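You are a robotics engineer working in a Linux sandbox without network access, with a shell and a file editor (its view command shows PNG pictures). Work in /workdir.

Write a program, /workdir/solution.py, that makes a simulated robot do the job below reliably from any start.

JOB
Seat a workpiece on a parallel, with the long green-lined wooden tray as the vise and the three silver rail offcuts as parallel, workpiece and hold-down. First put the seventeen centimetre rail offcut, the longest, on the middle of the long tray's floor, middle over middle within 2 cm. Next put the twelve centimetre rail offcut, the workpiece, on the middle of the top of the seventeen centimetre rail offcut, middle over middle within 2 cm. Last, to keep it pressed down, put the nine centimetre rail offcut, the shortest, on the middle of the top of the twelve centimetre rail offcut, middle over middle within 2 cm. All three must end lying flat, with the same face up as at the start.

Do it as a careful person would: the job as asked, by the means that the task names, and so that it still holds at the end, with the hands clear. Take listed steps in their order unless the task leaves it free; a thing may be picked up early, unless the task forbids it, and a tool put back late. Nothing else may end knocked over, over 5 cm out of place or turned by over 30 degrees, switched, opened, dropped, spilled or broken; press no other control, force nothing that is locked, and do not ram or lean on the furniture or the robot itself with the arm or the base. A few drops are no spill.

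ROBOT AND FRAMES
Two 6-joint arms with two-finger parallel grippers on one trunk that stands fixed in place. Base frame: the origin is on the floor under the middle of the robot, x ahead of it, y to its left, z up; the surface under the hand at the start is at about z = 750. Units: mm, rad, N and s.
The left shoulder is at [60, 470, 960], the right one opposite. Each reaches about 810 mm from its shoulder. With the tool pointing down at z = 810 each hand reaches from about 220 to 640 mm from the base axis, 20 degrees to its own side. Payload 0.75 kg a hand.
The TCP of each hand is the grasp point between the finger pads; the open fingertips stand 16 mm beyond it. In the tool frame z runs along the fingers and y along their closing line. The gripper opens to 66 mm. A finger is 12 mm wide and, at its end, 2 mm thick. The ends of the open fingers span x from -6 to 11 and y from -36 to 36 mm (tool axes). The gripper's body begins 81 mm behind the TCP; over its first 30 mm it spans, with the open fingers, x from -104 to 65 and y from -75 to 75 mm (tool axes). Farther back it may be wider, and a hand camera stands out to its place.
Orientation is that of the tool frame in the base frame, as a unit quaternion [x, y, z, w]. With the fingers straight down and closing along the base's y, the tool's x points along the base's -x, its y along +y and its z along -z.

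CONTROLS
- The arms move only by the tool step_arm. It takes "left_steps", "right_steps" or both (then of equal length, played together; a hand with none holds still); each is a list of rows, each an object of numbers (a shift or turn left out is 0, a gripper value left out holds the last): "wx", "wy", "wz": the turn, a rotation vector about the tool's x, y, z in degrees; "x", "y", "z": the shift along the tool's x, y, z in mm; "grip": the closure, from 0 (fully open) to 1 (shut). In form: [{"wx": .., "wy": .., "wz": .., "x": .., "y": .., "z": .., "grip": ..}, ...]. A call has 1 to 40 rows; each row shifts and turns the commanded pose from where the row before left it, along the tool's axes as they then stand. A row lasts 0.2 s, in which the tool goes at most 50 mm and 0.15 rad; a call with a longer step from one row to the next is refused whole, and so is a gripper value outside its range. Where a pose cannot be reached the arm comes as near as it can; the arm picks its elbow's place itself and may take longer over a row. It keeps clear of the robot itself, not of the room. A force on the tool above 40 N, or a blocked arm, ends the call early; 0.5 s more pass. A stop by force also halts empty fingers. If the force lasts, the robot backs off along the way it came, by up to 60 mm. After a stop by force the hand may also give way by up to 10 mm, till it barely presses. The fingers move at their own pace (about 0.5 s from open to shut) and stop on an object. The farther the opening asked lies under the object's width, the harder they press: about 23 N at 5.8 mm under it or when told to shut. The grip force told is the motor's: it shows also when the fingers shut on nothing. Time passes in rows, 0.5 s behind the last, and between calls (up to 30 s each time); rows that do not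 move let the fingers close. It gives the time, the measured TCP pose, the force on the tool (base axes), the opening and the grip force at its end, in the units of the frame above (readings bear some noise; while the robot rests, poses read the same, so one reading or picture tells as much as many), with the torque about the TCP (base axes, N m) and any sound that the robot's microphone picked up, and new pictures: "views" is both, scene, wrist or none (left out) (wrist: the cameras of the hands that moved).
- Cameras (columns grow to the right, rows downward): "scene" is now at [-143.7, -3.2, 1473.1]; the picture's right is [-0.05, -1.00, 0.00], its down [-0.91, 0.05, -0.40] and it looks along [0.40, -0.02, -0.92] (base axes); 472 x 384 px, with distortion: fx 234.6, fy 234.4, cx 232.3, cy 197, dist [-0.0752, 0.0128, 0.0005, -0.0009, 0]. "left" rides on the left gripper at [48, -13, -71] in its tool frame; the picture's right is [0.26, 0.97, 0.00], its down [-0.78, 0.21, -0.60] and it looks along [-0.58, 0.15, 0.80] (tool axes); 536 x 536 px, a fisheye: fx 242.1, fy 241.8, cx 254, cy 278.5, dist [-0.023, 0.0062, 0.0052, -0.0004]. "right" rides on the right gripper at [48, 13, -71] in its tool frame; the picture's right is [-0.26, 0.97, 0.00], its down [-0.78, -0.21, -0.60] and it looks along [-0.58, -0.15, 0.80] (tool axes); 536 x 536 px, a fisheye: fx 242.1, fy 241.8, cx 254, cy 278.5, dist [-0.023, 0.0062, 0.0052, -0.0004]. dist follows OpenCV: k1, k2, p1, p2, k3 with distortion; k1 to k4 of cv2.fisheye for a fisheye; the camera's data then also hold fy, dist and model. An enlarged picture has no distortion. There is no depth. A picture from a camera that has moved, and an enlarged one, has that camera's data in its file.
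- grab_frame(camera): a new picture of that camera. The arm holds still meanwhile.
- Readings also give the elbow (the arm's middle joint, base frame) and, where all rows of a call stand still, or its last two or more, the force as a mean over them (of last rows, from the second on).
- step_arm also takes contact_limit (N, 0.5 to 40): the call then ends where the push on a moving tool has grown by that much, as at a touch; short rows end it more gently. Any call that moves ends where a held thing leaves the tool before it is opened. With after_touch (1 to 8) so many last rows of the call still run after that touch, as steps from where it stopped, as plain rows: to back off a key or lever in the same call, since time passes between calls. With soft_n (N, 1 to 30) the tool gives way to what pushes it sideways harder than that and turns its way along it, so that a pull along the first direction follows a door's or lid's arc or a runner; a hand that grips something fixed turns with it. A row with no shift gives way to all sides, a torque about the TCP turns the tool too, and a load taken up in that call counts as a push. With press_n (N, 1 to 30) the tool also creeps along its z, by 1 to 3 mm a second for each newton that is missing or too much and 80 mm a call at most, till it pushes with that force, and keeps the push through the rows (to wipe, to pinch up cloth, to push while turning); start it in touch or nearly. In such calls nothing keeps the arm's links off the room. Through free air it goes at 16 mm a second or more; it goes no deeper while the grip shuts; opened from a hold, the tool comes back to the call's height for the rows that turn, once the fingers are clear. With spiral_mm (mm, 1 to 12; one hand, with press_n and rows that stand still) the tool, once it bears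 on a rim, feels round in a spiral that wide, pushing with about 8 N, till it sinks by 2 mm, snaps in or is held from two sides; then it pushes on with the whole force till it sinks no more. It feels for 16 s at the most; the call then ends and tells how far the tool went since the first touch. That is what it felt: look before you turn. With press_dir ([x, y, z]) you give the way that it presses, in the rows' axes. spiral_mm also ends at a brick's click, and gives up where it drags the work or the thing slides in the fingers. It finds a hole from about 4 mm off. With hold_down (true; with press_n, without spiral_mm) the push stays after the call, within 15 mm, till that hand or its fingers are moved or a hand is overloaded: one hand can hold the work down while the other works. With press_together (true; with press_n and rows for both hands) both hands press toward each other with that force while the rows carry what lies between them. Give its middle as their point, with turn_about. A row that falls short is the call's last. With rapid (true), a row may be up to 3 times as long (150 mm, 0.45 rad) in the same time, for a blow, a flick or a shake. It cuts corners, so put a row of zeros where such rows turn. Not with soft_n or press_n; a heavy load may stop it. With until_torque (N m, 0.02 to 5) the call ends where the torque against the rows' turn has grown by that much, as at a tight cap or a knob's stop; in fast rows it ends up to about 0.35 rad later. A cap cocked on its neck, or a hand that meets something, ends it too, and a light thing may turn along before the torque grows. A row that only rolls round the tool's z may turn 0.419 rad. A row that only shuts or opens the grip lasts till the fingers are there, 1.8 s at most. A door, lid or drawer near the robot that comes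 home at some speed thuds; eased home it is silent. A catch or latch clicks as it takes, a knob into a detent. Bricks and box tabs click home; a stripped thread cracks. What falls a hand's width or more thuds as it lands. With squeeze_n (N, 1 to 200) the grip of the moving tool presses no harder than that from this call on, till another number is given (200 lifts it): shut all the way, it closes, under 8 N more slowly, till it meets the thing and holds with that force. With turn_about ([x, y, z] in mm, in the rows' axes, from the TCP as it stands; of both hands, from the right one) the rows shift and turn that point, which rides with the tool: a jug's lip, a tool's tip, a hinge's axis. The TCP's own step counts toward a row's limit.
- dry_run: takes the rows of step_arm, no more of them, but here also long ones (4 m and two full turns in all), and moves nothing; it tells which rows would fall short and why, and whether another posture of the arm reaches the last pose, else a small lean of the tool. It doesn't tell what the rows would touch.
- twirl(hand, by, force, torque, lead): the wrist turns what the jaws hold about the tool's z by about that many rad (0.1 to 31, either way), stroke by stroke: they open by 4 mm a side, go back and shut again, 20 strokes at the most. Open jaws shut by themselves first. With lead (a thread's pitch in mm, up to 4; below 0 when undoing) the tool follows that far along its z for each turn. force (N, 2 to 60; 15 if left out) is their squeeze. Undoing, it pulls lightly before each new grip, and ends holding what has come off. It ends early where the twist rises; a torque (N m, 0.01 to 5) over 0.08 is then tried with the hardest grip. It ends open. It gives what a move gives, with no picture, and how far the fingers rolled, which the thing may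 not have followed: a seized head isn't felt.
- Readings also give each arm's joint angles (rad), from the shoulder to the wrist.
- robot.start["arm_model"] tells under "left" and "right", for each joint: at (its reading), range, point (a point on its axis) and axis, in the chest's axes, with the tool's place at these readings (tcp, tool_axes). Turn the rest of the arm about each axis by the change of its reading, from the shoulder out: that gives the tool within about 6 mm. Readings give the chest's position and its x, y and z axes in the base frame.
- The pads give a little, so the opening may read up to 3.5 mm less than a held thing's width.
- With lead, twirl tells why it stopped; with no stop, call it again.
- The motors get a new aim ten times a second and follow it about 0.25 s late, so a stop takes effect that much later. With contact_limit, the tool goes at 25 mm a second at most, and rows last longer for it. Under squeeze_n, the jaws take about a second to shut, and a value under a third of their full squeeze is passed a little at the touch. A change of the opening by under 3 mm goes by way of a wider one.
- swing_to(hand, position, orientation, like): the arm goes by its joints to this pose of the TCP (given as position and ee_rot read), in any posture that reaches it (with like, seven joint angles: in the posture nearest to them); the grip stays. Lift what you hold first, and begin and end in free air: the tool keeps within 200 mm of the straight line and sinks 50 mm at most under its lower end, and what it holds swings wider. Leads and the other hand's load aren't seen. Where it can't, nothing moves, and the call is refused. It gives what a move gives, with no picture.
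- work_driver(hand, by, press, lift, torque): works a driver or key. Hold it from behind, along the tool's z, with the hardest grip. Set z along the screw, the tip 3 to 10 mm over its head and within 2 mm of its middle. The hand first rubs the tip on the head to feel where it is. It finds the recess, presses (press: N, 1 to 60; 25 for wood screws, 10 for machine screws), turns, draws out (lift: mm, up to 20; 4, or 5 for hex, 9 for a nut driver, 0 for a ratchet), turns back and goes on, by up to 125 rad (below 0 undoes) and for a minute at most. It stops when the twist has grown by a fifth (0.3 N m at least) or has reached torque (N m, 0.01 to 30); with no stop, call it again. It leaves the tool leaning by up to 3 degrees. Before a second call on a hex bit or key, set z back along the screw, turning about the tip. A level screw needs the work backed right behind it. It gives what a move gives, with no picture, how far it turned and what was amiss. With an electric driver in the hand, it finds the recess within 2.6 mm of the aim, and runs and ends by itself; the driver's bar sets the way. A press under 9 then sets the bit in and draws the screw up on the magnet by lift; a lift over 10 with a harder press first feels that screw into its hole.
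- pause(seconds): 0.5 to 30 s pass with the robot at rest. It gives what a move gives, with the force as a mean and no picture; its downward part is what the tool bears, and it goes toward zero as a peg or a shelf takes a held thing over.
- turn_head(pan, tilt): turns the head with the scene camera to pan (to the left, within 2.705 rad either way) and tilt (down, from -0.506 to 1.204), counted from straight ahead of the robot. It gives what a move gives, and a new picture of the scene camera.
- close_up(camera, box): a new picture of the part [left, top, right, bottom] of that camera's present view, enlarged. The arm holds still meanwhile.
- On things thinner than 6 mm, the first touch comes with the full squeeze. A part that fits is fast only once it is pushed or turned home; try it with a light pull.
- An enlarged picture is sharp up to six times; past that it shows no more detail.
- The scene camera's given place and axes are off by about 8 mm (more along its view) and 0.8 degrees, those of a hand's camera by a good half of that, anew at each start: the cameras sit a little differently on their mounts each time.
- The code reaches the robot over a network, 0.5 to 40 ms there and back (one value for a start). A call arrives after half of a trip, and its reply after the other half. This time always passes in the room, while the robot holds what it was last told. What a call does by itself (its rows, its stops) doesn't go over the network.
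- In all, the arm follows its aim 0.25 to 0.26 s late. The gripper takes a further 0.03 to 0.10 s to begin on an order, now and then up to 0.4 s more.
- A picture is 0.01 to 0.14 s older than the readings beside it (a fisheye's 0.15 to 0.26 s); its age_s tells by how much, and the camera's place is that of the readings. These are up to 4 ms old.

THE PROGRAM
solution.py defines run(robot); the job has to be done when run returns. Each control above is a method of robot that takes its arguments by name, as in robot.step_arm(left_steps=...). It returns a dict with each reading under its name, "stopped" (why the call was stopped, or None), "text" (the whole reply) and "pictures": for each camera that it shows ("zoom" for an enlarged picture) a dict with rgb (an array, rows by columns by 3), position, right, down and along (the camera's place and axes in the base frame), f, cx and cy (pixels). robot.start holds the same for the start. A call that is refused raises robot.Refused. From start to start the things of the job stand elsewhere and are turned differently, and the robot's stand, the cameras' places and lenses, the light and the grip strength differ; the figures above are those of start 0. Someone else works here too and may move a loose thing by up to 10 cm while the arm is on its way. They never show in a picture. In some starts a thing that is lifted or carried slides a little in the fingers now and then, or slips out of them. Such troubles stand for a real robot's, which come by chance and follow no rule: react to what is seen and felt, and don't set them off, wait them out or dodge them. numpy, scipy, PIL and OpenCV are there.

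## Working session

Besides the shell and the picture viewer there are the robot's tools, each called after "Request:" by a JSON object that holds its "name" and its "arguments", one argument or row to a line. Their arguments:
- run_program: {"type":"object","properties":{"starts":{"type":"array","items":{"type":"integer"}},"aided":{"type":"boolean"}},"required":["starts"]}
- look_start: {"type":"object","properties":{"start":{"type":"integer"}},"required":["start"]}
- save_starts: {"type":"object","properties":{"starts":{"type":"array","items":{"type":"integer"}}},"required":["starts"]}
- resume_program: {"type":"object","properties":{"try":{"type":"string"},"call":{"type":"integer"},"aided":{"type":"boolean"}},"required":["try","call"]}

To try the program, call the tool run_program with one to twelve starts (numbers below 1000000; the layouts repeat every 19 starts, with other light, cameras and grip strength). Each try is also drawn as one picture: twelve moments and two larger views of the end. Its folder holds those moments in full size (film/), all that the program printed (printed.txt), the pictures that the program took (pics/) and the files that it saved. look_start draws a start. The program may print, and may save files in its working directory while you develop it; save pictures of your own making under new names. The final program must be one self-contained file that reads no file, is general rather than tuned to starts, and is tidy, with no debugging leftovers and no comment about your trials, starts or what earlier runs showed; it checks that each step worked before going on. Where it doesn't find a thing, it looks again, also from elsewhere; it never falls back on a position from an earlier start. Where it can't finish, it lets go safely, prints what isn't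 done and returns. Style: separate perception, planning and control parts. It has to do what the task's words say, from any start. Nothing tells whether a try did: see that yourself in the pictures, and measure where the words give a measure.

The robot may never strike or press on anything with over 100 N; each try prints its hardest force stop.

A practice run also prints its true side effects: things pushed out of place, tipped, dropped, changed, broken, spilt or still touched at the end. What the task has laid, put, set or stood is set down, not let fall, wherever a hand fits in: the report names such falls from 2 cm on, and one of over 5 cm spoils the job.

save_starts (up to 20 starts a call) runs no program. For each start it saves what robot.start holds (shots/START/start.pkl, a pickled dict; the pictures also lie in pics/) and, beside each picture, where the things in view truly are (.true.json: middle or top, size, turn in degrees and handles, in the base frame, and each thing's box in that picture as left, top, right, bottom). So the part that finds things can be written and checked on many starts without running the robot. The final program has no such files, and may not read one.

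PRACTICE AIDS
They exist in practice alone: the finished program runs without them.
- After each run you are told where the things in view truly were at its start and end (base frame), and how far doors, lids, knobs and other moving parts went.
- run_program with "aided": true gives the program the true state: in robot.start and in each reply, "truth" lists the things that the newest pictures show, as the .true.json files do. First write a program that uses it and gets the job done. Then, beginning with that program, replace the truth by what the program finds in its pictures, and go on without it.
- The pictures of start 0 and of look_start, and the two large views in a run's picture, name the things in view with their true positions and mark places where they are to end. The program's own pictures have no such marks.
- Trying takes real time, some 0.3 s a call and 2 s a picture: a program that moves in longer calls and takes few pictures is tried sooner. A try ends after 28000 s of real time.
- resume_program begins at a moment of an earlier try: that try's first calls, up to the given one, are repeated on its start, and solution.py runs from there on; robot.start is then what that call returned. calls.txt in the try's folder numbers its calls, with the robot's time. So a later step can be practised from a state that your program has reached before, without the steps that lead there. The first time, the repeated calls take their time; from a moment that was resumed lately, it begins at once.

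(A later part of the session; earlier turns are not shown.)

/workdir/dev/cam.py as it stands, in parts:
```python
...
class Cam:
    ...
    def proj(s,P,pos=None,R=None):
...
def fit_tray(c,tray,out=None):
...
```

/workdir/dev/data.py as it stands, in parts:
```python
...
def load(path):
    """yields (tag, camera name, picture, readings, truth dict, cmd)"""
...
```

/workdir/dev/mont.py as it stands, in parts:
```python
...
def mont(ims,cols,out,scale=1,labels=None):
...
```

View /workdir/dev/a.png

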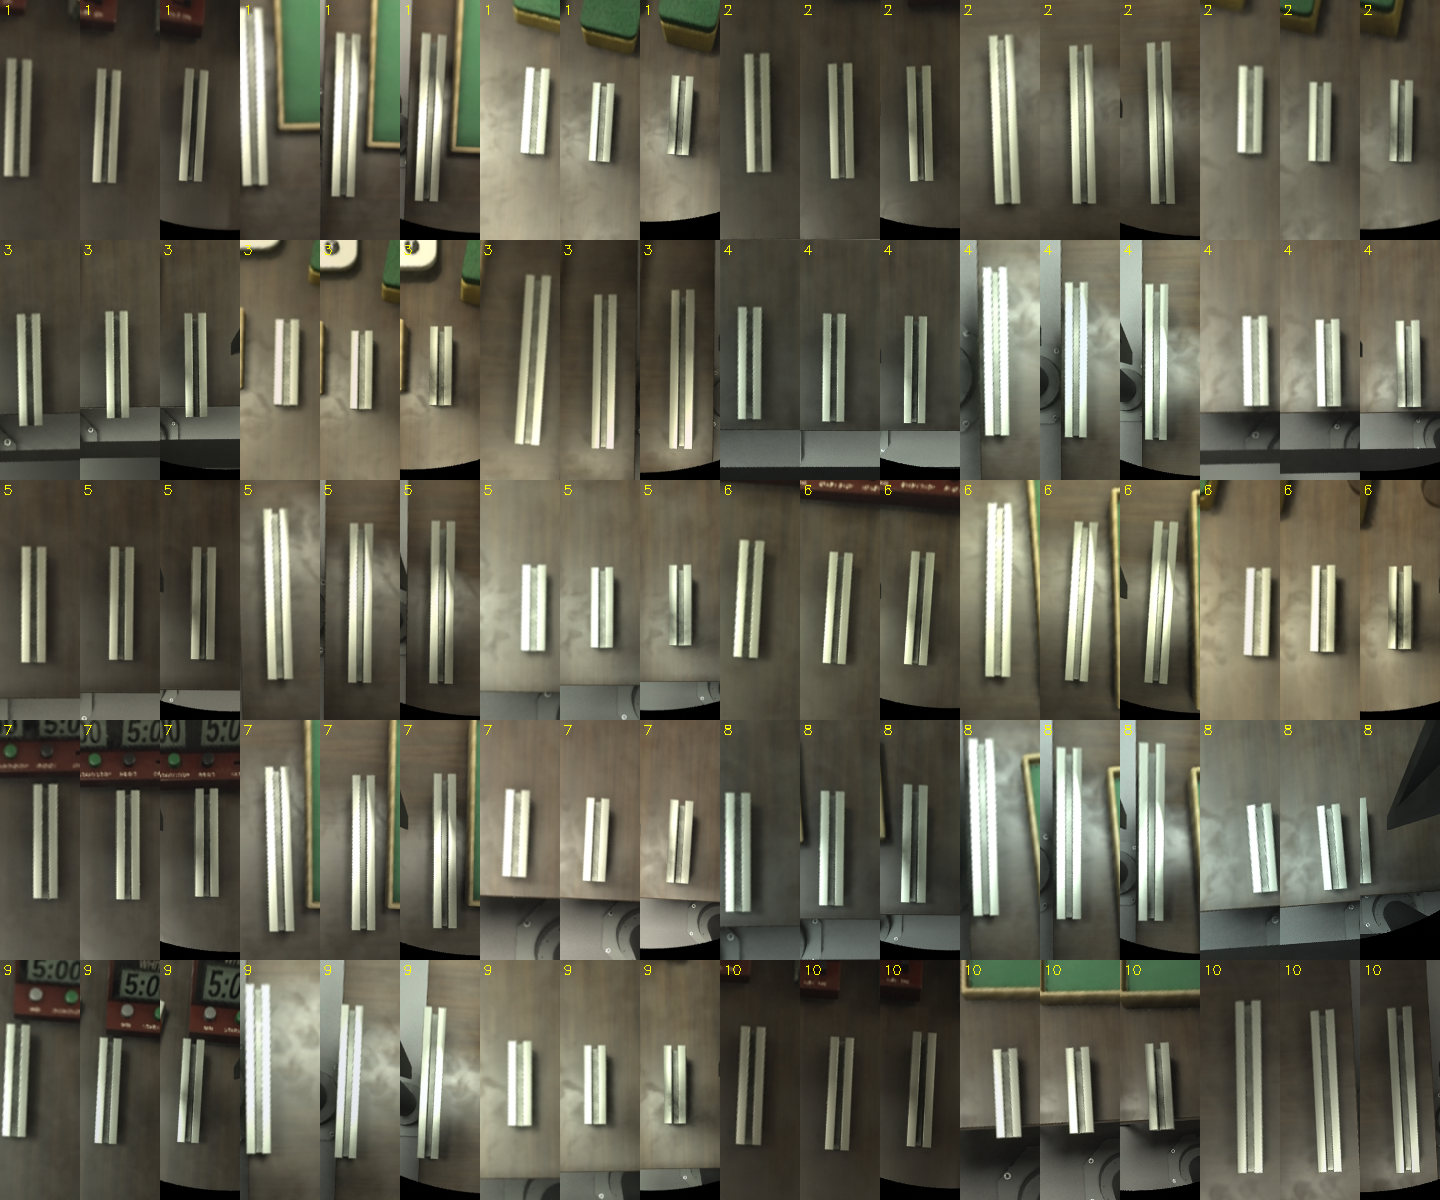

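```bash
cd /workdir; cat > dev/v3.py <<'E'
import sys;sys.path.insert(0,'dev')
from cam import *;from data import *;from mont import mont
np.set_printoptions(precision=1,suppress=True,linewidth=200)
ims=[];lab=[]
for s in range(1,11):
    D=load(f'runs/005_start{s}/log.pkl')
    for (tag,k,p,r,T,_) in D:
        if tag=='tray':
            c=Cam(p);tr=dict(top=[*T['capture']['centre'][:2],755],yaw=T['capture']['yaw'])
            x,e,n=fit_tray(c,tr);tcp=np.array(r[k+'_position'])
            d=x[:3]+Rot.from_rotvec(x[3:]).apply(tcp-c.pos)-(tcp-c.pos)
            print(s,k,tcp,'dtcp',d,'rot',np.degrees(x[3:]),round(e,2),n,r[k+'_width'],p['f'],p['cx'],p['cy'])
            if tcp[2]<860 and s<7:
                R=Rot.from_quat(r[k+'_ee_rot']);im=cv2.resize((255*(c.rgb[170:330,120:400,::-1]/255)**0.5).astype(np.uint8),None,fx=1.9,fy=1.9,interpolation=cv2.INTER_CUBIC)
                for q in ([x_,y_,16] for x_ in(-6,6) for y_ in(-33,33)):
                    uv=(c.proj(tcp+R.apply(q))-[120,170]+0.5)*1.9-0.5
                    cv2.circle(im,tuple(np.round(uv).astype(int)),2,(0,0,255),-1)
                ims.append(im);lab.append(f'{s}{k}')
mont(ims,3,'dev/a.png',1,lab)
E
python3 dev/v3.py
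```

```text
1 right [332.8 -31.9 899.9] dtcp [-2.8 -7.7  1.4] rot [-4.1 -4.1  0.3] 0.29 610 65.9 242.1 254.0 278.5
1 right [336.  -27.7 836.7] dtcp [ 6.3  1.4 12.9] rot [-4.  -3.6  0.6] 0.27 669 65.9 242.1 254.0 278.5
1 left [331.7 -24.5 906.9] dtcp [ 3.  13.3  8.8] rot [0.2 0.9 6.4] 0.24 534 66.2 242.1 254.0 278.5
1 left [335.3 -29.5 840. ] dtcp [-2.4  3.9 22.8] rot [-0.2  0.9  3.1] 0.22 636 66.2 242.1 254.0 278.5
2 right [454.1 -61.6 900.6] dtcp [-8.8 -0.1  5.1] rot [ 0.9  1.8 -0.9] 0.26 549 66.1 242.1 254.0 278.5
2 right [457.7 -61.7 835.9] dtcp [-0.  -0.8  9.7] rot [ 1.1  2.  -1.3] 0.25 620 66.1 242.1 254.0 278.5
2 left [435.8  41.3 904.6] dtcp [-0.5 10.1  3. ] rot [-2.4  0.2  2.4] 0.26 458 65.9 242.1 254.0 278.5
2 left [437.2  39.9 839.5] dtcp [ 1.4  4.5 16.8] rot [-2.4  0.3 -0.3] 0.26 521 65.9 242.1 254.0 278.5
3 right [ 376.7 -115.1  905.1] dtcp [ 1.5 -6.6  8.9] rot [ 0.1 -0.3 -3.3] 0.25 604 66.1 242.1 254.0 278.5
3 right [ 379.2 -110.9  839.7] dtcp [ 3.6 -3.  18.6] rot [ 0.3 -0.6 -1.1] 0.25 650 66.1 242.1 254.0 278.5
3 left [329.4 -33.3 902.5] dtcp [-11.7   4.3   0.3] rot [-2.1 -3.2  0.6] 0.29 437 65.7 242.1 254.0 278.5
3 left [330.3 -35.7 839.4] dtcp [-0.6 -2.7 14. ] rot [-1.8 -2.9  0.6] 0.32 506 65.7 242.1 254.0 278.5
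4 right [380.1 -53.3 897.8] dtcp [-8.9  0.3  6. ] rot [-2.2  1.3  0.3] 0.24 635 66.4 242.1 254.0 278.5
4 right [385.  -48.4 837.1] dtcp [ 3.8 -0.2 15.8] rot [-2.1  1.2  0.1] 0.24 654 66.4 242.1 254.0 278.5
4 left [358.7 -12.9 905. ] dtcp [1.6 5.9 1.6] rot [ 0.1 -0.4 -0.5] 0.25 569 66.1 242.1 254.0 278.5
4 left [359.9 -15.5 839.8] dtcp [4.5 2.9 6. ] rot [ 0.3  0.1 -1.5] 0.24 622 66.1 242.1 254.0 278.5
5 right [378.7 -10.5 898.2] dtcp [-10.7  -5.5   3.6] rot [-0.5 -1.6 -0.4] 0.25 583 66.3 242.1 254.0 278.5
5 right [380.8  -7.7 836.2] dtcp [-4.1 -0.  11.8] rot [-0.7 -1.2 -0.4] 0.25 640 66.3 242.1 254.0 278.5
5 left [378.   -0.7 903.4] dtcp [-2.4  7.6  5.6] rot [ 0.3 -2.4  3.8] 0.24 577 66.0 242.1 254.0 278.5
5 left [380.1  -3.7 840.8] dtcp [-1.3 -0.9 18. ] rot [ 0.3 -2.1  0.4] 0.24 648 66.0 242.1 254.0 278.5
6 right [ 384.1 -120.8  901.6] dtcp [-14.6   1.8   0.2] rot [-1.7  1.   3. ] 0.25 626 66.0 242.1 254.0 278.5
6 right [ 388.2 -117.2  837.2] dtcp [-1.2  1.7 11.5] rot [-1.7  1.1  2.9] 0.24 685 66.0 242.1 254.0 278.5
6 left [337.4 -26.9 905.2] dtcp [-1.5  1.1  1.6] rot [ 1.8 -5.2  3. ] 0.31 513 65.8 242.1 254.0 278.5
6 left [338.4 -29.9 839.9] dtcp [-0.4 -1.5 11.3] rot [ 1.9 -4.8  1. ] 0.32 568 65.8 242.1 254.0 278.5
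7 right [401.  -14.1 901.4] dtcp [-14.   -0.7   8.8] rot [ 2.4 -2.  -0.1] 0.25 589 65.9 242.1 254.0 278.5
7 right [405.6 -12.3 838.2] dtcp [-8.1  2.  15.1] rot [ 2.4 -1.7 -0.1] 0.25 659 65.9 242.1 254.0 278.5
7 left [412.4  22.6 904.7] dtcp [-3.9  2.9 13. ] rot [-3.7  2.2  0.6] 0.26 547 66.2 242.1 254.0 278.5
7 left [413.9  20.9 840.2] dtcp [-1.5  2.1 16.9] rot [-3.8  2.8  1.1] 0.24 601 66.2 242.1 254.0 278.5
8 right [353.2 -62.3 901.7] dtcp [-1.7  0.  -5.1] rot [-2.2 -1.9 -0.3] 0.23 518 66.0 242.1 254.0 278.5
8 right [356.  -59.9 836.5] dtcp [ 5.3 -4.2  2.3] rot [-2.2 -1.8 -0.1] 0.21 345 66.0 242.1 254.0 278.5
8 left [336.  -25.5 903.5] dtcp [2.3 7.2 2.2] rot [ 2.5 -1.6 -3.1] 0.23 377 65.8 242.1 254.0 278.5
8 left [336.6 -28.9 835.7] dtcp [3.4 2.3 3.2] rot [ 2.4 -1.4 -4.6] 0.18 259 65.8 242.1 254.0 278.5
9 right [440.7 -45.  903.2] dtcp [-6.6  2.6  8.7] rot [-2.8 -1.5  1.3] 0.27 697 66.3 242.1 254.0 278.5
9 right [442.5 -42.9 838.1] dtcp [49.2 -4.8 -4.6] rot [-2.  21.6  1.8] 0.45 765 66.3 242.1 254.0 278.5
9 left [403.   15.1 904.3] dtcp [-5.9  0.3 11.6] rot [-1.2 -1.6  0.4] 0.29 619 66.0 242.1 254.0 278.5
9 left [405.   12.1 840.5] dtcp [-3.8 -3.5 20.9] rot [-0.8 -1.1 -0.8] 0.25 602 66.0 242.1 254.0 278.5
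10 right [402.1 -14.4 902.6] dtcp [-0.2  4.4 -3.3] rot [-0.8 -3.  -1.1] 0.26 493 65.8 242.1 254.0 278.5
10 right [403.1 -12.4 837.1] dtcp [-1.9 11.2  7.3] rot [-0.6 -2.8  1.5] 0.25 551 65.8 242.1 254.0 278.5
10 left [467.1  73.7 902.8] dtcp [ -8.  -11.   -0.7] rot [-0.1 -3.2 -3.4] 0.25 650 65.9 242.1 254.0 278.5
10 left [470.4  71.2 836.6] dtcp [ 0.7 -6.7  7. ] rot [-0.1 -3.1 -3.4] 0.23 558 65.9 242.1 254.0 278.5
```

View /workdir/dev/a.png

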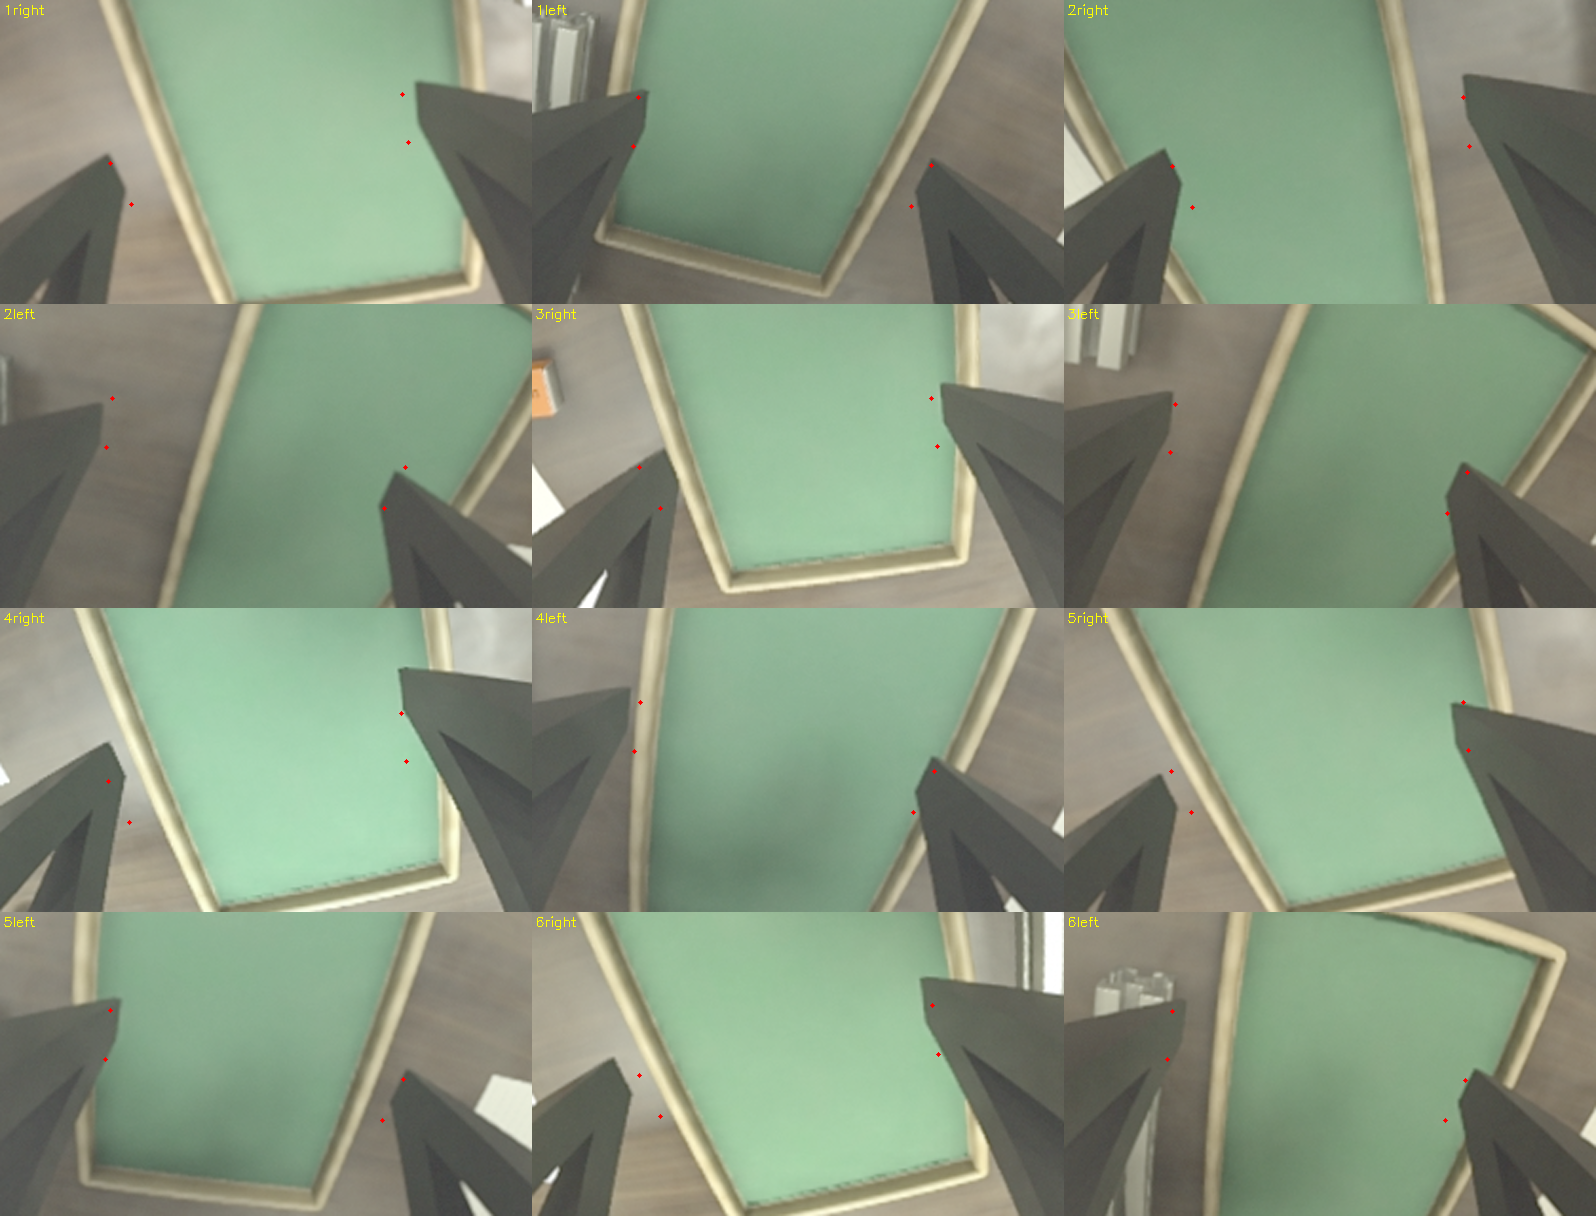

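```bash
cd /workdir; cat > solution.py <<'E'
import os, sys, time, pickle, re
import numpy as np
from scipy.spatial.transform import Rotation as Rot
LOG=[]
def down(yaw,pitch=0,lean=0):
    return Rot.from_euler('y',lean,degrees=True)*Rot.from_euler('z',yaw,degrees=True)*Rot.from_euler('y',-pitch,degrees=True)*Rot.from_quat([0,1,0,0])
def rows(p0,R0,p1,R1,step=40,turn=0.14):
    p0=np.array(p0,float);p1=np.array(p1,float)
    rv=(R0.inv()*R1).as_rotvec()
    n=int(max(1,np.ceil(np.linalg.norm(p1-p0)/step-1e-6),np.ceil(np.linalg.norm(rv)/turn)))
    out=[];R=R0
    for i in range(n):
        d=R.inv().apply((p1-p0)/n); w=np.degrees(rv/n)
        out.append(dict(x=d[0],y=d[1],z=d[2],wx=w[0],wy=w[1],wz=w[2])); R=R*Rot.from_rotvec(rv/n)
    return out
def run(robot):
    s=robot.start; LOG.append(('start',s,None))
    cmd={h:(np.array(s[h+'_position']),Rot.from_quat(s[h+'_ee_rot'])) for h in('left','right')}
    T={}
    def rec(tag,r):
        LOG.append((tag,r,{h:(c[0].copy(),c[1].as_quat()) for h,c in cmd.items()}))
        for t in r.get('truth',[]):
            if 'centre' in t: T[t['name'].split()[0]]=t
        return r
    rec('start',s)
    def go(h,p1,R1,tag='go',step=40,**k):
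        rw=rows(*cmd[h],p1,R1,step); cmd[h]=(np.array(p1,float),R1)
        return rec(tag,robot.step_arm(**{h+'_steps':rw+[{}]*3},**k))
    go('left',[300,400,1030],down(0))
    h='right';p=np.array([*T['capture']['centre'][:2],900.])
    go(h,p,down(90),'step',views='wrist')
    p[2]=830; go(h,p,down(90),'step',views='wrist')
    rad=p-[60,-470,p[2]];rad/=np.linalg.norm(rad);tan=np.array([-rad[1],rad[0],0])
    for d in (tan,rad,np.array([0,0,1.])):
        for k in (1,1,1,1,-1,-1,-1,-1,-1,-1,1,1):
            p=p+d*k*(4 if d[2]==0 else 7); go(h,p,down(90),'step',views='wrist')
    for y in (92,94,96,94,92,90): go(h,p,down(y),'step',views='wrist')
    def show(r): print(r['stopped'],r['t'],r['right_position'],r['right_ee_rot'],r['right_wrist_force'],cmd[h][0])
    p[2]=810; show(go(h,p,down(90)))
    p[2]=740; r=go(h,p,down(90),step=5,contact_limit=5); show(r); print(r['text'])
    show(robot.step_arm(right_steps=[{}]*3))
    show(robot.step_arm(right_steps=[{'z':-20}]*3+[{}]*3))
    show(robot.step_arm(right_steps=[{'z':20}]*2+[{}]*3))
    pickle.dump(LOG,open('log.pkl','wb'))
E
cat > dev/v4.py <<'E'
import sys,glob;sys.path.insert(0,'dev')
from cam import *;from data import *
np.set_printoptions(precision=1,suppress=True,linewidth=200)
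f=sorted(glob.glob('runs/006*/log.pkl'))[0]
am=pickle.load(open(f,'rb'))[0][1]['arm_model']['right']
def fk(q):
    R=np.eye(3);t=np.zeros(3);ax=[];pt=[]
    for a,p,d in zip(am['axis'],am['point'],np.array(q)-am['at']):
        if not any(a):continue
        a=np.array(a)/np.linalg.norm(a);p=np.array(p)
        ax.append(R@a);pt.append(R@p+t)
        r=Rot.from_rotvec(a*d).as_matrix();t=R@(p-r@p)+t;R=R@r
    tcp=R@am['tcp']+t
    return tcp+[0,0,960],np.array([np.r_[np.cross(a,tcp-p),a] for a,p in zip(ax,pt)]).T
lastq=None
for (tag,k,p,r,T,cmd) in load(f):
    c=Cam(p);tr=dict(top=[*T['capture']['centre'][:2],755],yaw=T['capture']['yaw'])
    x,e,n=fit_tray(c,tr);tcp=np.array(r[k+'_position'])
    d=x[:3]+Rot.from_rotvec(x[3:]).apply(tcp-c.pos)-(tcp-c.pos)
    q=np.array(r['right_joint angles']);t,J=fk(q)
    err=np.r_[cmd[k][0]-tcp,(Rot.from_quat(cmd[k][1])*Rot.from_quat(r['right_ee_rot']).inv()).as_rotvec()]
    dq=np.delete(q-(q if lastq is None else lastq),2);lastq=q
    print(cmd[k][0],'r-c',tcp-cmd[k][0],'true-r',d,np.degrees(x[3:]),'dq',np.round(dq*1000).astype(int),'off',np.round(np.linalg.solve(J,err)*1000).astype(int))
print(t-tcp)
E
```

```text
(no output)
```

Request:
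{"name": "run_program", "arguments": {
  "starts": [4],
  "aided": true
}}

```text
start 4: the program ran to its end; ended at 73 s after 50 calls; force stops 0; side effects: none; picture: runs/006_start4/film.png
truly, at the start (base frame, mm): seventeen centimetre rail offcut middle [235.0, -58.0, 763.0], turned 0.0 degrees; capture tray top [380.0, -50.0, 755.0], turned 0.0 degrees; twelve centimetre rail offcut middle [290.0, -374.0, 763.0], turned -90.0 degrees; nine centimetre rail offcut middle [267.0, 185.0, 763.0], turned -90.0 degrees; capture tray middle [380.0, -50.0, 758.0], turned 0.0 degrees; clock rocker middle [569.0, -320.0, 813.0], turned to -6.0 degrees (shut -6.0, open 6.0); clock reset button middle [521.0, -337.0, 771.0], slid to -0.0 (shut 0.0, open 3.0); clock start button middle [521.0, -298.0, 771.0], slid to -0.0 (shut 0.0, open 3.0); chess clock middle [563.0, -320.0, 779.0], turned -90.0 degrees; battery lid catch middle [616.0, -358.0, 781.0], slid to 0.0 (shut 0.0, open 9.0); battery lid middle [610.0, -320.0, 778.0], turned to -0.0 degrees (shut 0.0, open 88.0); sponge middle [550.0, 215.0, 766.0]; eraser middle [515.0, -185.0, 756.0], turned -15.0 degrees; score card middle [560.0, -90.0, 750.0], turned -86.0 degrees; black king middle [608.0, -613.0, 834.0], turned -96.0 degrees; weighing tray middle [430.0, 370.0, 758.0], turned -90.0 degrees
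truly, at the end (base frame, mm): seventeen centimetre rail offcut middle [235.0, -58.0, 763.0], turned 0.0 degrees; capture tray top [380.0, -50.0, 755.0], turned 0.0 degrees; twelve centimetre rail offcut middle [290.0, -374.0, 763.0], turned -90.0 degrees; nine centimetre rail offcut middle [267.0, 185.0, 763.0], turned -90.0 degrees; capture tray middle [380.0, -50.0, 758.0], turned 0.0 degrees; score card middle [560.0, -90.0, 750.0], turned -86.0 degrees; eraser middle [515.0, -185.0, 756.0], turned -15.0 degrees; pencil middle [635.0, -90.0, 754.0], turned -96.0 degrees; rubber stamp middle [670.0, 40.0, 789.0], turned -80.0 degrees; weighing tray middle [430.0, 370.0, 758.0], turned -90.0 degrees; sponge middle [550.0, 215.0, 766.0]; chess clock middle [563.0, -320.0, 779.0], turned -90.0 degrees; black queen middle [725.0, -170.0, 788.0], turned -90.0 degrees; ink pad lid middle [739.0, 45.0, 769.0], turned to -0.0 degrees (shut 0.0, open 130.0); ink pad middle [739.0, 45.0, 757.0], turned -90.0 degrees; kitchen scale tare button middle [564.0, 315.0, 769.0], slid to -0.0 (shut 0.0, open 2.0)
truly, parts that move: clock rocker turns from -6 (shut) to 6 (open) degrees: -6 at the start, -6 to -6 on the way, -6 at the end; clock reset button slides from 0 (shut) to 3 (open) mm: -0 at the start, -0 to -0 on the way, -0 at the end; clock start button slides from 0 (shut) to 3 (open) mm: -0 at the start, -0 to -0 on the way, -0 at the end; battery lid catch slides from 0 (shut) to 9 (open) mm: 0 at the start, 0 to 0 on the way, 0 at the end; battery lid turns from 0 (shut) to 88 (open) degrees: -0 at the start, -0 to -0 on the way, -0 at the end; clock minutes button slides from 0 (shut) to 3 (open) mm: -0 at the start, -0 to -0 on the way, -0 at the end; kitchen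 scale tare button slides from 0 (shut) to 2 (open) mm: -0 at the start, -0 to -0 on the way, -0 at the end; ink pad lid turns from 0 (shut) to 130 (open) degrees: -0 at the start, -0 to -0 on the way, -0 at the end
None 66.3 [382.2, -50.0, 814.2] [0.708, -0.706, 0.004, -0.004] [3.4, 4.5, 5.1] [380. -50. 810.]
stopped in row 9 (right hand): the force on the tool changed by as much as was asked; the commanded pose now lies on the row's line, as far along as the tool got 68.7 [380.4, -53.0, 774.4] [0.708, -0.706, 0.006, 0.008] [-7.4, -10.3, -2.2] [380. -50. 740.]
t: 68.7
left_position: [300.1, 400.6, 1031.4]
left_ee_rot: [-0.001, 1.0, -0.008, -0.001]
left_wrist_force: [3.4, -1.2, 4.1]
left_wrist_torque: [0.14, 0.39, 0.02]
left_width: 66.1
left_finger_force: 0.1
left_joint angles: [0.269, -0.356, 0.0, 2.032, 0.016, 1.466, 0.267]
left_elbow: [14.5, 483.1, 1263.2]
right_position: [380.4, -53.0, 774.4]
right_ee_rot: [0.708, -0.706, 0.006, 0.008]
right_wrist_force: [-7.4, -10.3, -2.2]
right_wrist_torque: [0.37, -0.29, -0.02]
right_width: 66.4
right_finger_force: 0.0
right_joint angles: [0.92, 0.846, 0.0, 1.21, -0.01, 1.103, -0.651]
right_elbow: [221.0, -255.2, 1113.9]
right joints allow a turn about the tool's z of: [3.665, -2.269]
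chest position: [0.1, -0.1, 960.0]
chest axes: [[1.0, 0.0, 0.0], [0.0, 1.0, 0.0], [0.0, 0.0, 1.0]]
head pan, tilt: [-0.372, 0.951]
stopped in row 9 (right hand): the force on the tool changed by as much as was asked; the commanded pose now lies on the row's line, as far along as the tool got
None 69.9 [380.4, -52.9, 774.6] [0.708, -0.706, 0.005, 0.009] [4.7, 5.0, -2.7] [380. -50. 740.]
None 71.6 [376.5, -56.5, 821.5] [0.708, -0.706, 0.007, 0.019] [-0.9, -1.8, -8.0] [380. -50. 740.]
None 73.2 [381.0, -50.1, 808.0] [0.708, -0.707, 0.004, -0.004] [1.1, 1.0, 4.5] [380. -50. 740.]
```

```bash
cd /workdir; python3 dev/v4.py; grep -v "^left\|^chest\|^head" runs/006*/printed.txt | cut -c1-250
```

```text
[380. -50. 900.] r-c [ 3.  -3.4 -0.2] true-r [4.2 0.  4.1] [-2.4  1.1 -0.2] dq [0 0 0 0 0 0] off [ 6  1 -2  8 -2 -2]
[380. -50. 830.] r-c [ 3.1 -2.4  3.6] true-r [ 3.8 -0.5  3.7] [-1.9  1.1  0.2] dq [   0   71   99    0 -177   -2] off [ 5  7 -1  7 -3  1]
[376.8 -47.6 830. ] r-c [ 2.2 -2.5  1.5] true-r [ 3.8 -0.1  3.8] [-2.1  1.2  0.1] dq [8 4 0 0 0 9] off [ 4  3  0  6 -6 -1]
[373.6 -45.2 830. ] r-c [ 3.2 -3.6 -0.3] true-r [ 4.  -0.1  3.8] [-2.1  1.2  0.1] dq [ 6  3 -2  0  0  5] off [ 7  0 -1  6 -4  2]
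[370.5 -42.7 830. ] r-c [ 2.8 -3.3 -0.4] true-r [ 4.1 -0.1  3.7] [-2.1  1.2  0.2] dq [8 0 0 0 0 7] off [ 5  1 -3  8 -1 -1]
[367.3 -40.3 830. ] r-c [ 2.5 -2.9 -0.1] true-r [4.3 0.  3.9] [-2.1  1.2  0.1] dq [ 7  0 -1  0  0  9] off [ 4  1 -2  8 -2 -2]
[370.5 -42.7 830. ] r-c [ 0.5 -1.4 -0.4] true-r [ 4.  -0.3  3.8] [-2.1  1.1  0.1] dq [-2  0  0  0  0 -2] off [-1  0 -1  8 -2 -6]
[373.6 -45.2 830. ] r-c [ 1.1 -1.7  0. ] true-r [ 3.9 -0.   3.8] [-2.1  1.1  0.1] dq [-8  2 -2  0  2 -9] off [ 2 -1  1  6 -5 -3]
[376.8 -47.6 830. ] r-c [ 1.2 -1.8  0.3] true-r [ 4.1 -0.3  3.6] [-2.1  1.2  0.1] dq [-9  0 -2  0  4 -7] off [ 2 -2  4  5 -9 -3]
[380. -50. 830.] r-c [ 0.8 -1.6  0.2] true-r [ 3.9 -0.1  3.8] [-2.1  1.1  0.1] dq [-5  0  0  0  0 -7] off [ 1 -2  4  5 -9 -4]
[383.2 -52.4 830. ] r-c [ 0.7 -1.3  0.3] true-r [ 3.7 -0.4  3.6] [-2.   1.2  0.2] dq [-9  0  0  0  0 -6] off [  1  -2   6   6 -10  -4]
[386.4 -54.8 830. ] r-c [ 0.3 -1.   0.3] true-r [ 3.9 -0.   3.6] [-2.   1.2  0.2] dq [-5  0  0 -2  0 -7] off [-1 -1  3  8 -7 -7]
[383.2 -52.4 830. ] r-c [ 2.2 -2.3  0.3] true-r [ 3.7 -0.1  3.6] [-2.   1.1  0.2] dq [ 3  0 -2  0  0  3] off [ 3 -2  4  8 -7 -2]
[380. -50. 830.] r-c [ 2.1 -2.1  0. ] true-r [ 3.9 -0.3  3.7] [-2.   1.2  0.1] dq [7 2 0 0 0 9] off [ 3 -2  4  8 -7 -3]
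[382.4 -46.8 830. ] r-c [ 1.7 -1.8  0.1] true-r [ 4.  -0.2  3.9] [-2.1  1.1  0.1] dq [  2  12 -24   0   8   0] off [ 2 -1  2  8 -4 -4]
[384.8 -43.6 830. ] r-c [ 1.4 -2.2  0.6] true-r [ 3.7 -0.2  3.5] [-2.   1.1  0.1] dq [  0  12 -25   0  12   0] off [ 2  2 -2  8 -3 -3]
[387.3 -40.5 830. ] r-c [ 1.  -2.   0.2] true-r [ 3.9 -0.3  3.6] [-2.1  1.2  0.1] dq [  0  18 -31   0  16   0] off [ 1  2 -3  8 -2 -3]
[389.7 -37.3 830. ] r-c [ 1.3 -1.  -0.2] true-r [ 3.5 -0.1  3.9] [-2.1  1.1  0.1] dq [  2  17 -33   0  14   1] off [ 0 -3  4  8 -5 -4]
[387.3 -40.5 830. ] r-c [ 1.7 -0.8 -5.3] true-r [ 3.8 -0.1  3.8] [-2.1  1.2  0.1] dq [ 0  2 16  0 -7  0] off [  1 -18  15   7  -8  -3]
[384.8 -43.6 830. ] r-c [ -0.4  -3.2 -14.7] true-r [ 3.8 -0.   3.2] [-2.1  1.2  0.1] dq [  0   0  35   0 -16   0] off [  0 -35  15   8 -11  -6]
[382.4 -46.8 830. ] r-c [ -0.8  -3.5 -18.5] true-r [4.  0.4 3.4] [-2.2  1.2  0.1] dq [  0  -7  24   0 -12   0] off [  0 -45  20   7 -14  -2]
[380. -50. 830.] r-c [ -0.7  -3.2 -18.3] true-r [4.1 0.3 3.4] [-2.1  1.2  0.1] dq [  0 -14  26   0 -10   0] off [ -1 -46  22   9 -15  -4]
[377.6 -53.2 830. ] r-c [ -0.7  -3.2 -17.3] true-r [ 3.9 -0.1  3.3] [-2.   1.2  0.2] dq [  0 -16  28   0 -14   0] off [ -1 -43  19   9 -13  -7]
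[375.2 -56.4 830. ] r-c [ -1.1  -3.3 -17.7] true-r [3.9 0.2 3.6] [-2.1  1.1  0.2] dq [  0 -14  28   0 -12   2] off [  0 -44  18   7 -14  -3]
[377.6 -53.2 830. ] r-c [ -1.8  -4.5 -14.6] true-r [4.1 0.2 3.4] [-2.1  1.1  0.2] dq [ 0 -2 -9  0  1  0] off [  0 -28   0   8  -3  -4]
[380. -50. 830.] r-c [-0.5 -2.8 -7. ] true-r [3.7 0.1 3.6] [-2.1  1.1  0.1] dq [  0   0 -28   0  14  -2] off [  0 -14   0   8  -4  -6]
[380. -50. 837.] r-c [ -0.4  -3.  -10.8] true-r [4.  0.1 3.6] [-2.1  1.1  0.1] dq [  0   0 -10   0  16   0] off [ -1 -23   5   9  -5  -7]
[380. -50. 844.] r-c [ -1.8  -4.3 -16.8] true-r [3.9 0.3 3.6] [-2.2  1.2  0.1] dq [ 0  0 -4  0 16  0] off [ -1 -32   0   8  -1  -6]
[380. -50. 851.] r-c [ -1.9  -4.7 -20.4] true-r [ 3.9 -0.1  3.3] [-2.1  1.2  0.1] dq [ 0 -1 -8  0 17  0] off [ -1 -42   5   9  -5  -7]
[380. -50. 858.] r-c [ -2.3  -5.3 -21.6] true-r [4.  0.1 3.6] [-2.1  1.3  0.1] dq [ 0 -7 -7  0 18  0] off [  0 -43   2   8  -5  -6]
[380. -50. 851.] r-c [ -1.5  -4.2 -14.1] true-r [4.1 0.  3.8] [-2.1  1.3  0.1] dq [ 0 -2  0  0 -7  0] off [ -1 -31   8   9 -14  -7]
[380. -50. 844.] r-c [ 1.1 -1.1 -7.4] true-r [ 3.9 -0.1  3.8] [-2.1  1.1  0.1] dq [  0   0   0   0 -21   0] off [  0 -21  12   8  -7  -6]
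[380. -50. 837.] r-c [ 2.3  0.5 -1.7] true-r [ 3.8 -0.1  3.8] [-2.   1.1  0.1] dq [  0   0   5   0 -18   0] off [  0 -13  18   8 -10  -5]
[380. -50. 830.] r-c [2.3 0.1 1.9] true-r [ 4.  -0.3  3.8] [-2.   1.2  0.2] dq [  0   2  10   0 -14   0] off [ 0 -2 11  9 -8 -4]
[380. -50. 823.] r-c [2.8 0.9 2.5] true-r [ 3.9 -0.1  3.8] [-2.   1.2  0.2] dq [  0  10   2  -1 -14   0] off [  0  -5  18   9 -12  -4]
[380. -50. 816.] r-c [3.3 1.2 3.5] true-r [ 3.9 -0.1  3.6] [-2.   1.1  0.2] dq [  0  11   4   0 -15   0] off [  0  -3  19   9 -13  -6]
[380. -50. 823.] r-c [ 2.5  0.6 -3.9] true-r [ 3.9 -0.1  3.5] [-2.1  1.2  0.1] dq [0 0 0 0 3 0] off [  0 -15  15   8  -3  -4]
[380. -50. 830.] r-c [  0.9  -1.8 -10.7] true-r [3.8 0.  3.7] [-2.1  1.2  0.2] dq [ 0  0  0  0 14  0] off [  0 -24   7   9   2  -4]
[380. -50. 830.] r-c [  0.4  -2.3 -10.5] true-r [4.  0.1 3.5] [-2.1  1.3  0.1] dq [  0   0   0   0   5 -29] off [  0 -24   8  10  -3 -11]
[380. -50. 830.] r-c [  0.4  -2.3 -10.3] true-r [3.5 0.4 3.5] [-2.1  1.1  0.1] dq [  0   0   0   0   0 -39] off [  0 -25  10   8  -6  -6]
[380. -50. 830.] r-c [  0.5  -2.4 -10.3] true-r [3.3 0.3 3.5] [-2.2  1.2  0.2] dq [  0  -2   0   0   0 -34] off [  0 -23   7   9  -2  -6]
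[380. -50. 830.] r-c [  0.5  -2.4 -10.2] true-r [3.6 0.4 3.5] [-2.2  1.1  0.1] dq [ 0  0  0  0  0 31] off [  0 -23   7   9  -3  -1]
[380. -50. 830.] r-c [  0.5  -2.3 -10.1] true-r [3.7 0.4 3.6] [-2.1  1.1  0.1] dq [ 0  0  0  0  0 33] off [  0 -23   8   8  -4  -1]
[380. -50. 830.] r-c [ 0.5 -2.3 -9.9] true-r [ 3.9 -0.   3.4] [-2.1  1.2  0.2] dq [ 0  0  0  0  0 32] off [  1 -23   8   8  -4   3]
[-0.   0.1 -0.1]
None 66.3 [382.2, -50.0, 814.2] [0.708, -0.706, 0.004, -0.004] [3.4, 4.5, 5.1] [380. -50. 810.]
stopped in row 9 (right hand): the force on the tool changed by as much as was asked; the commanded pose now lies on the row's line, as far along as the tool got 68.7 [380.4, -53.0, 774.4] [0.708, -0.706, 0.006, 0.008] [-7.4, -10.3, -2.2] [380. -50. 
t: 68.7
right_position: [380.4, -53.0, 774.4]
right_ee_rot: [0.708, -0.706, 0.006, 0.008]
right_wrist_force: [-7.4, -10.3, -2.2]
right_wrist_torque: [0.37, -0.29, -0.02]
right_width: 66.4
right_finger_force: 0.0
right_joint angles: [0.92, 0.846, 0.0, 1.21, -0.01, 1.103, -0.651]
right_elbow: [221.0, -255.2, 1113.9]
right joints allow a turn about the tool's z of: [3.665, -2.269]
stopped in row 9 (right hand): the force on the tool changed by as much as was asked; the commanded pose now lies on the row's line, as far along as the tool got
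None 69.9 [380.4, -52.9, 774.6] [0.708, -0.706, 0.005, 0.009] [4.7, 5.0, -2.7] [380. -50. 740.]
None 71.6 [376.5, -56.5, 821.5] [0.708, -0.706, 0.007, 0.019] [-0.9, -1.8, -8.0] [380. -50. 740.]
None 73.2 [381.0, -50.1, 808.0] [0.708, -0.707, 0.004, -0.004] [1.1, 1.0, 4.5] [380. -50. 740.]
```

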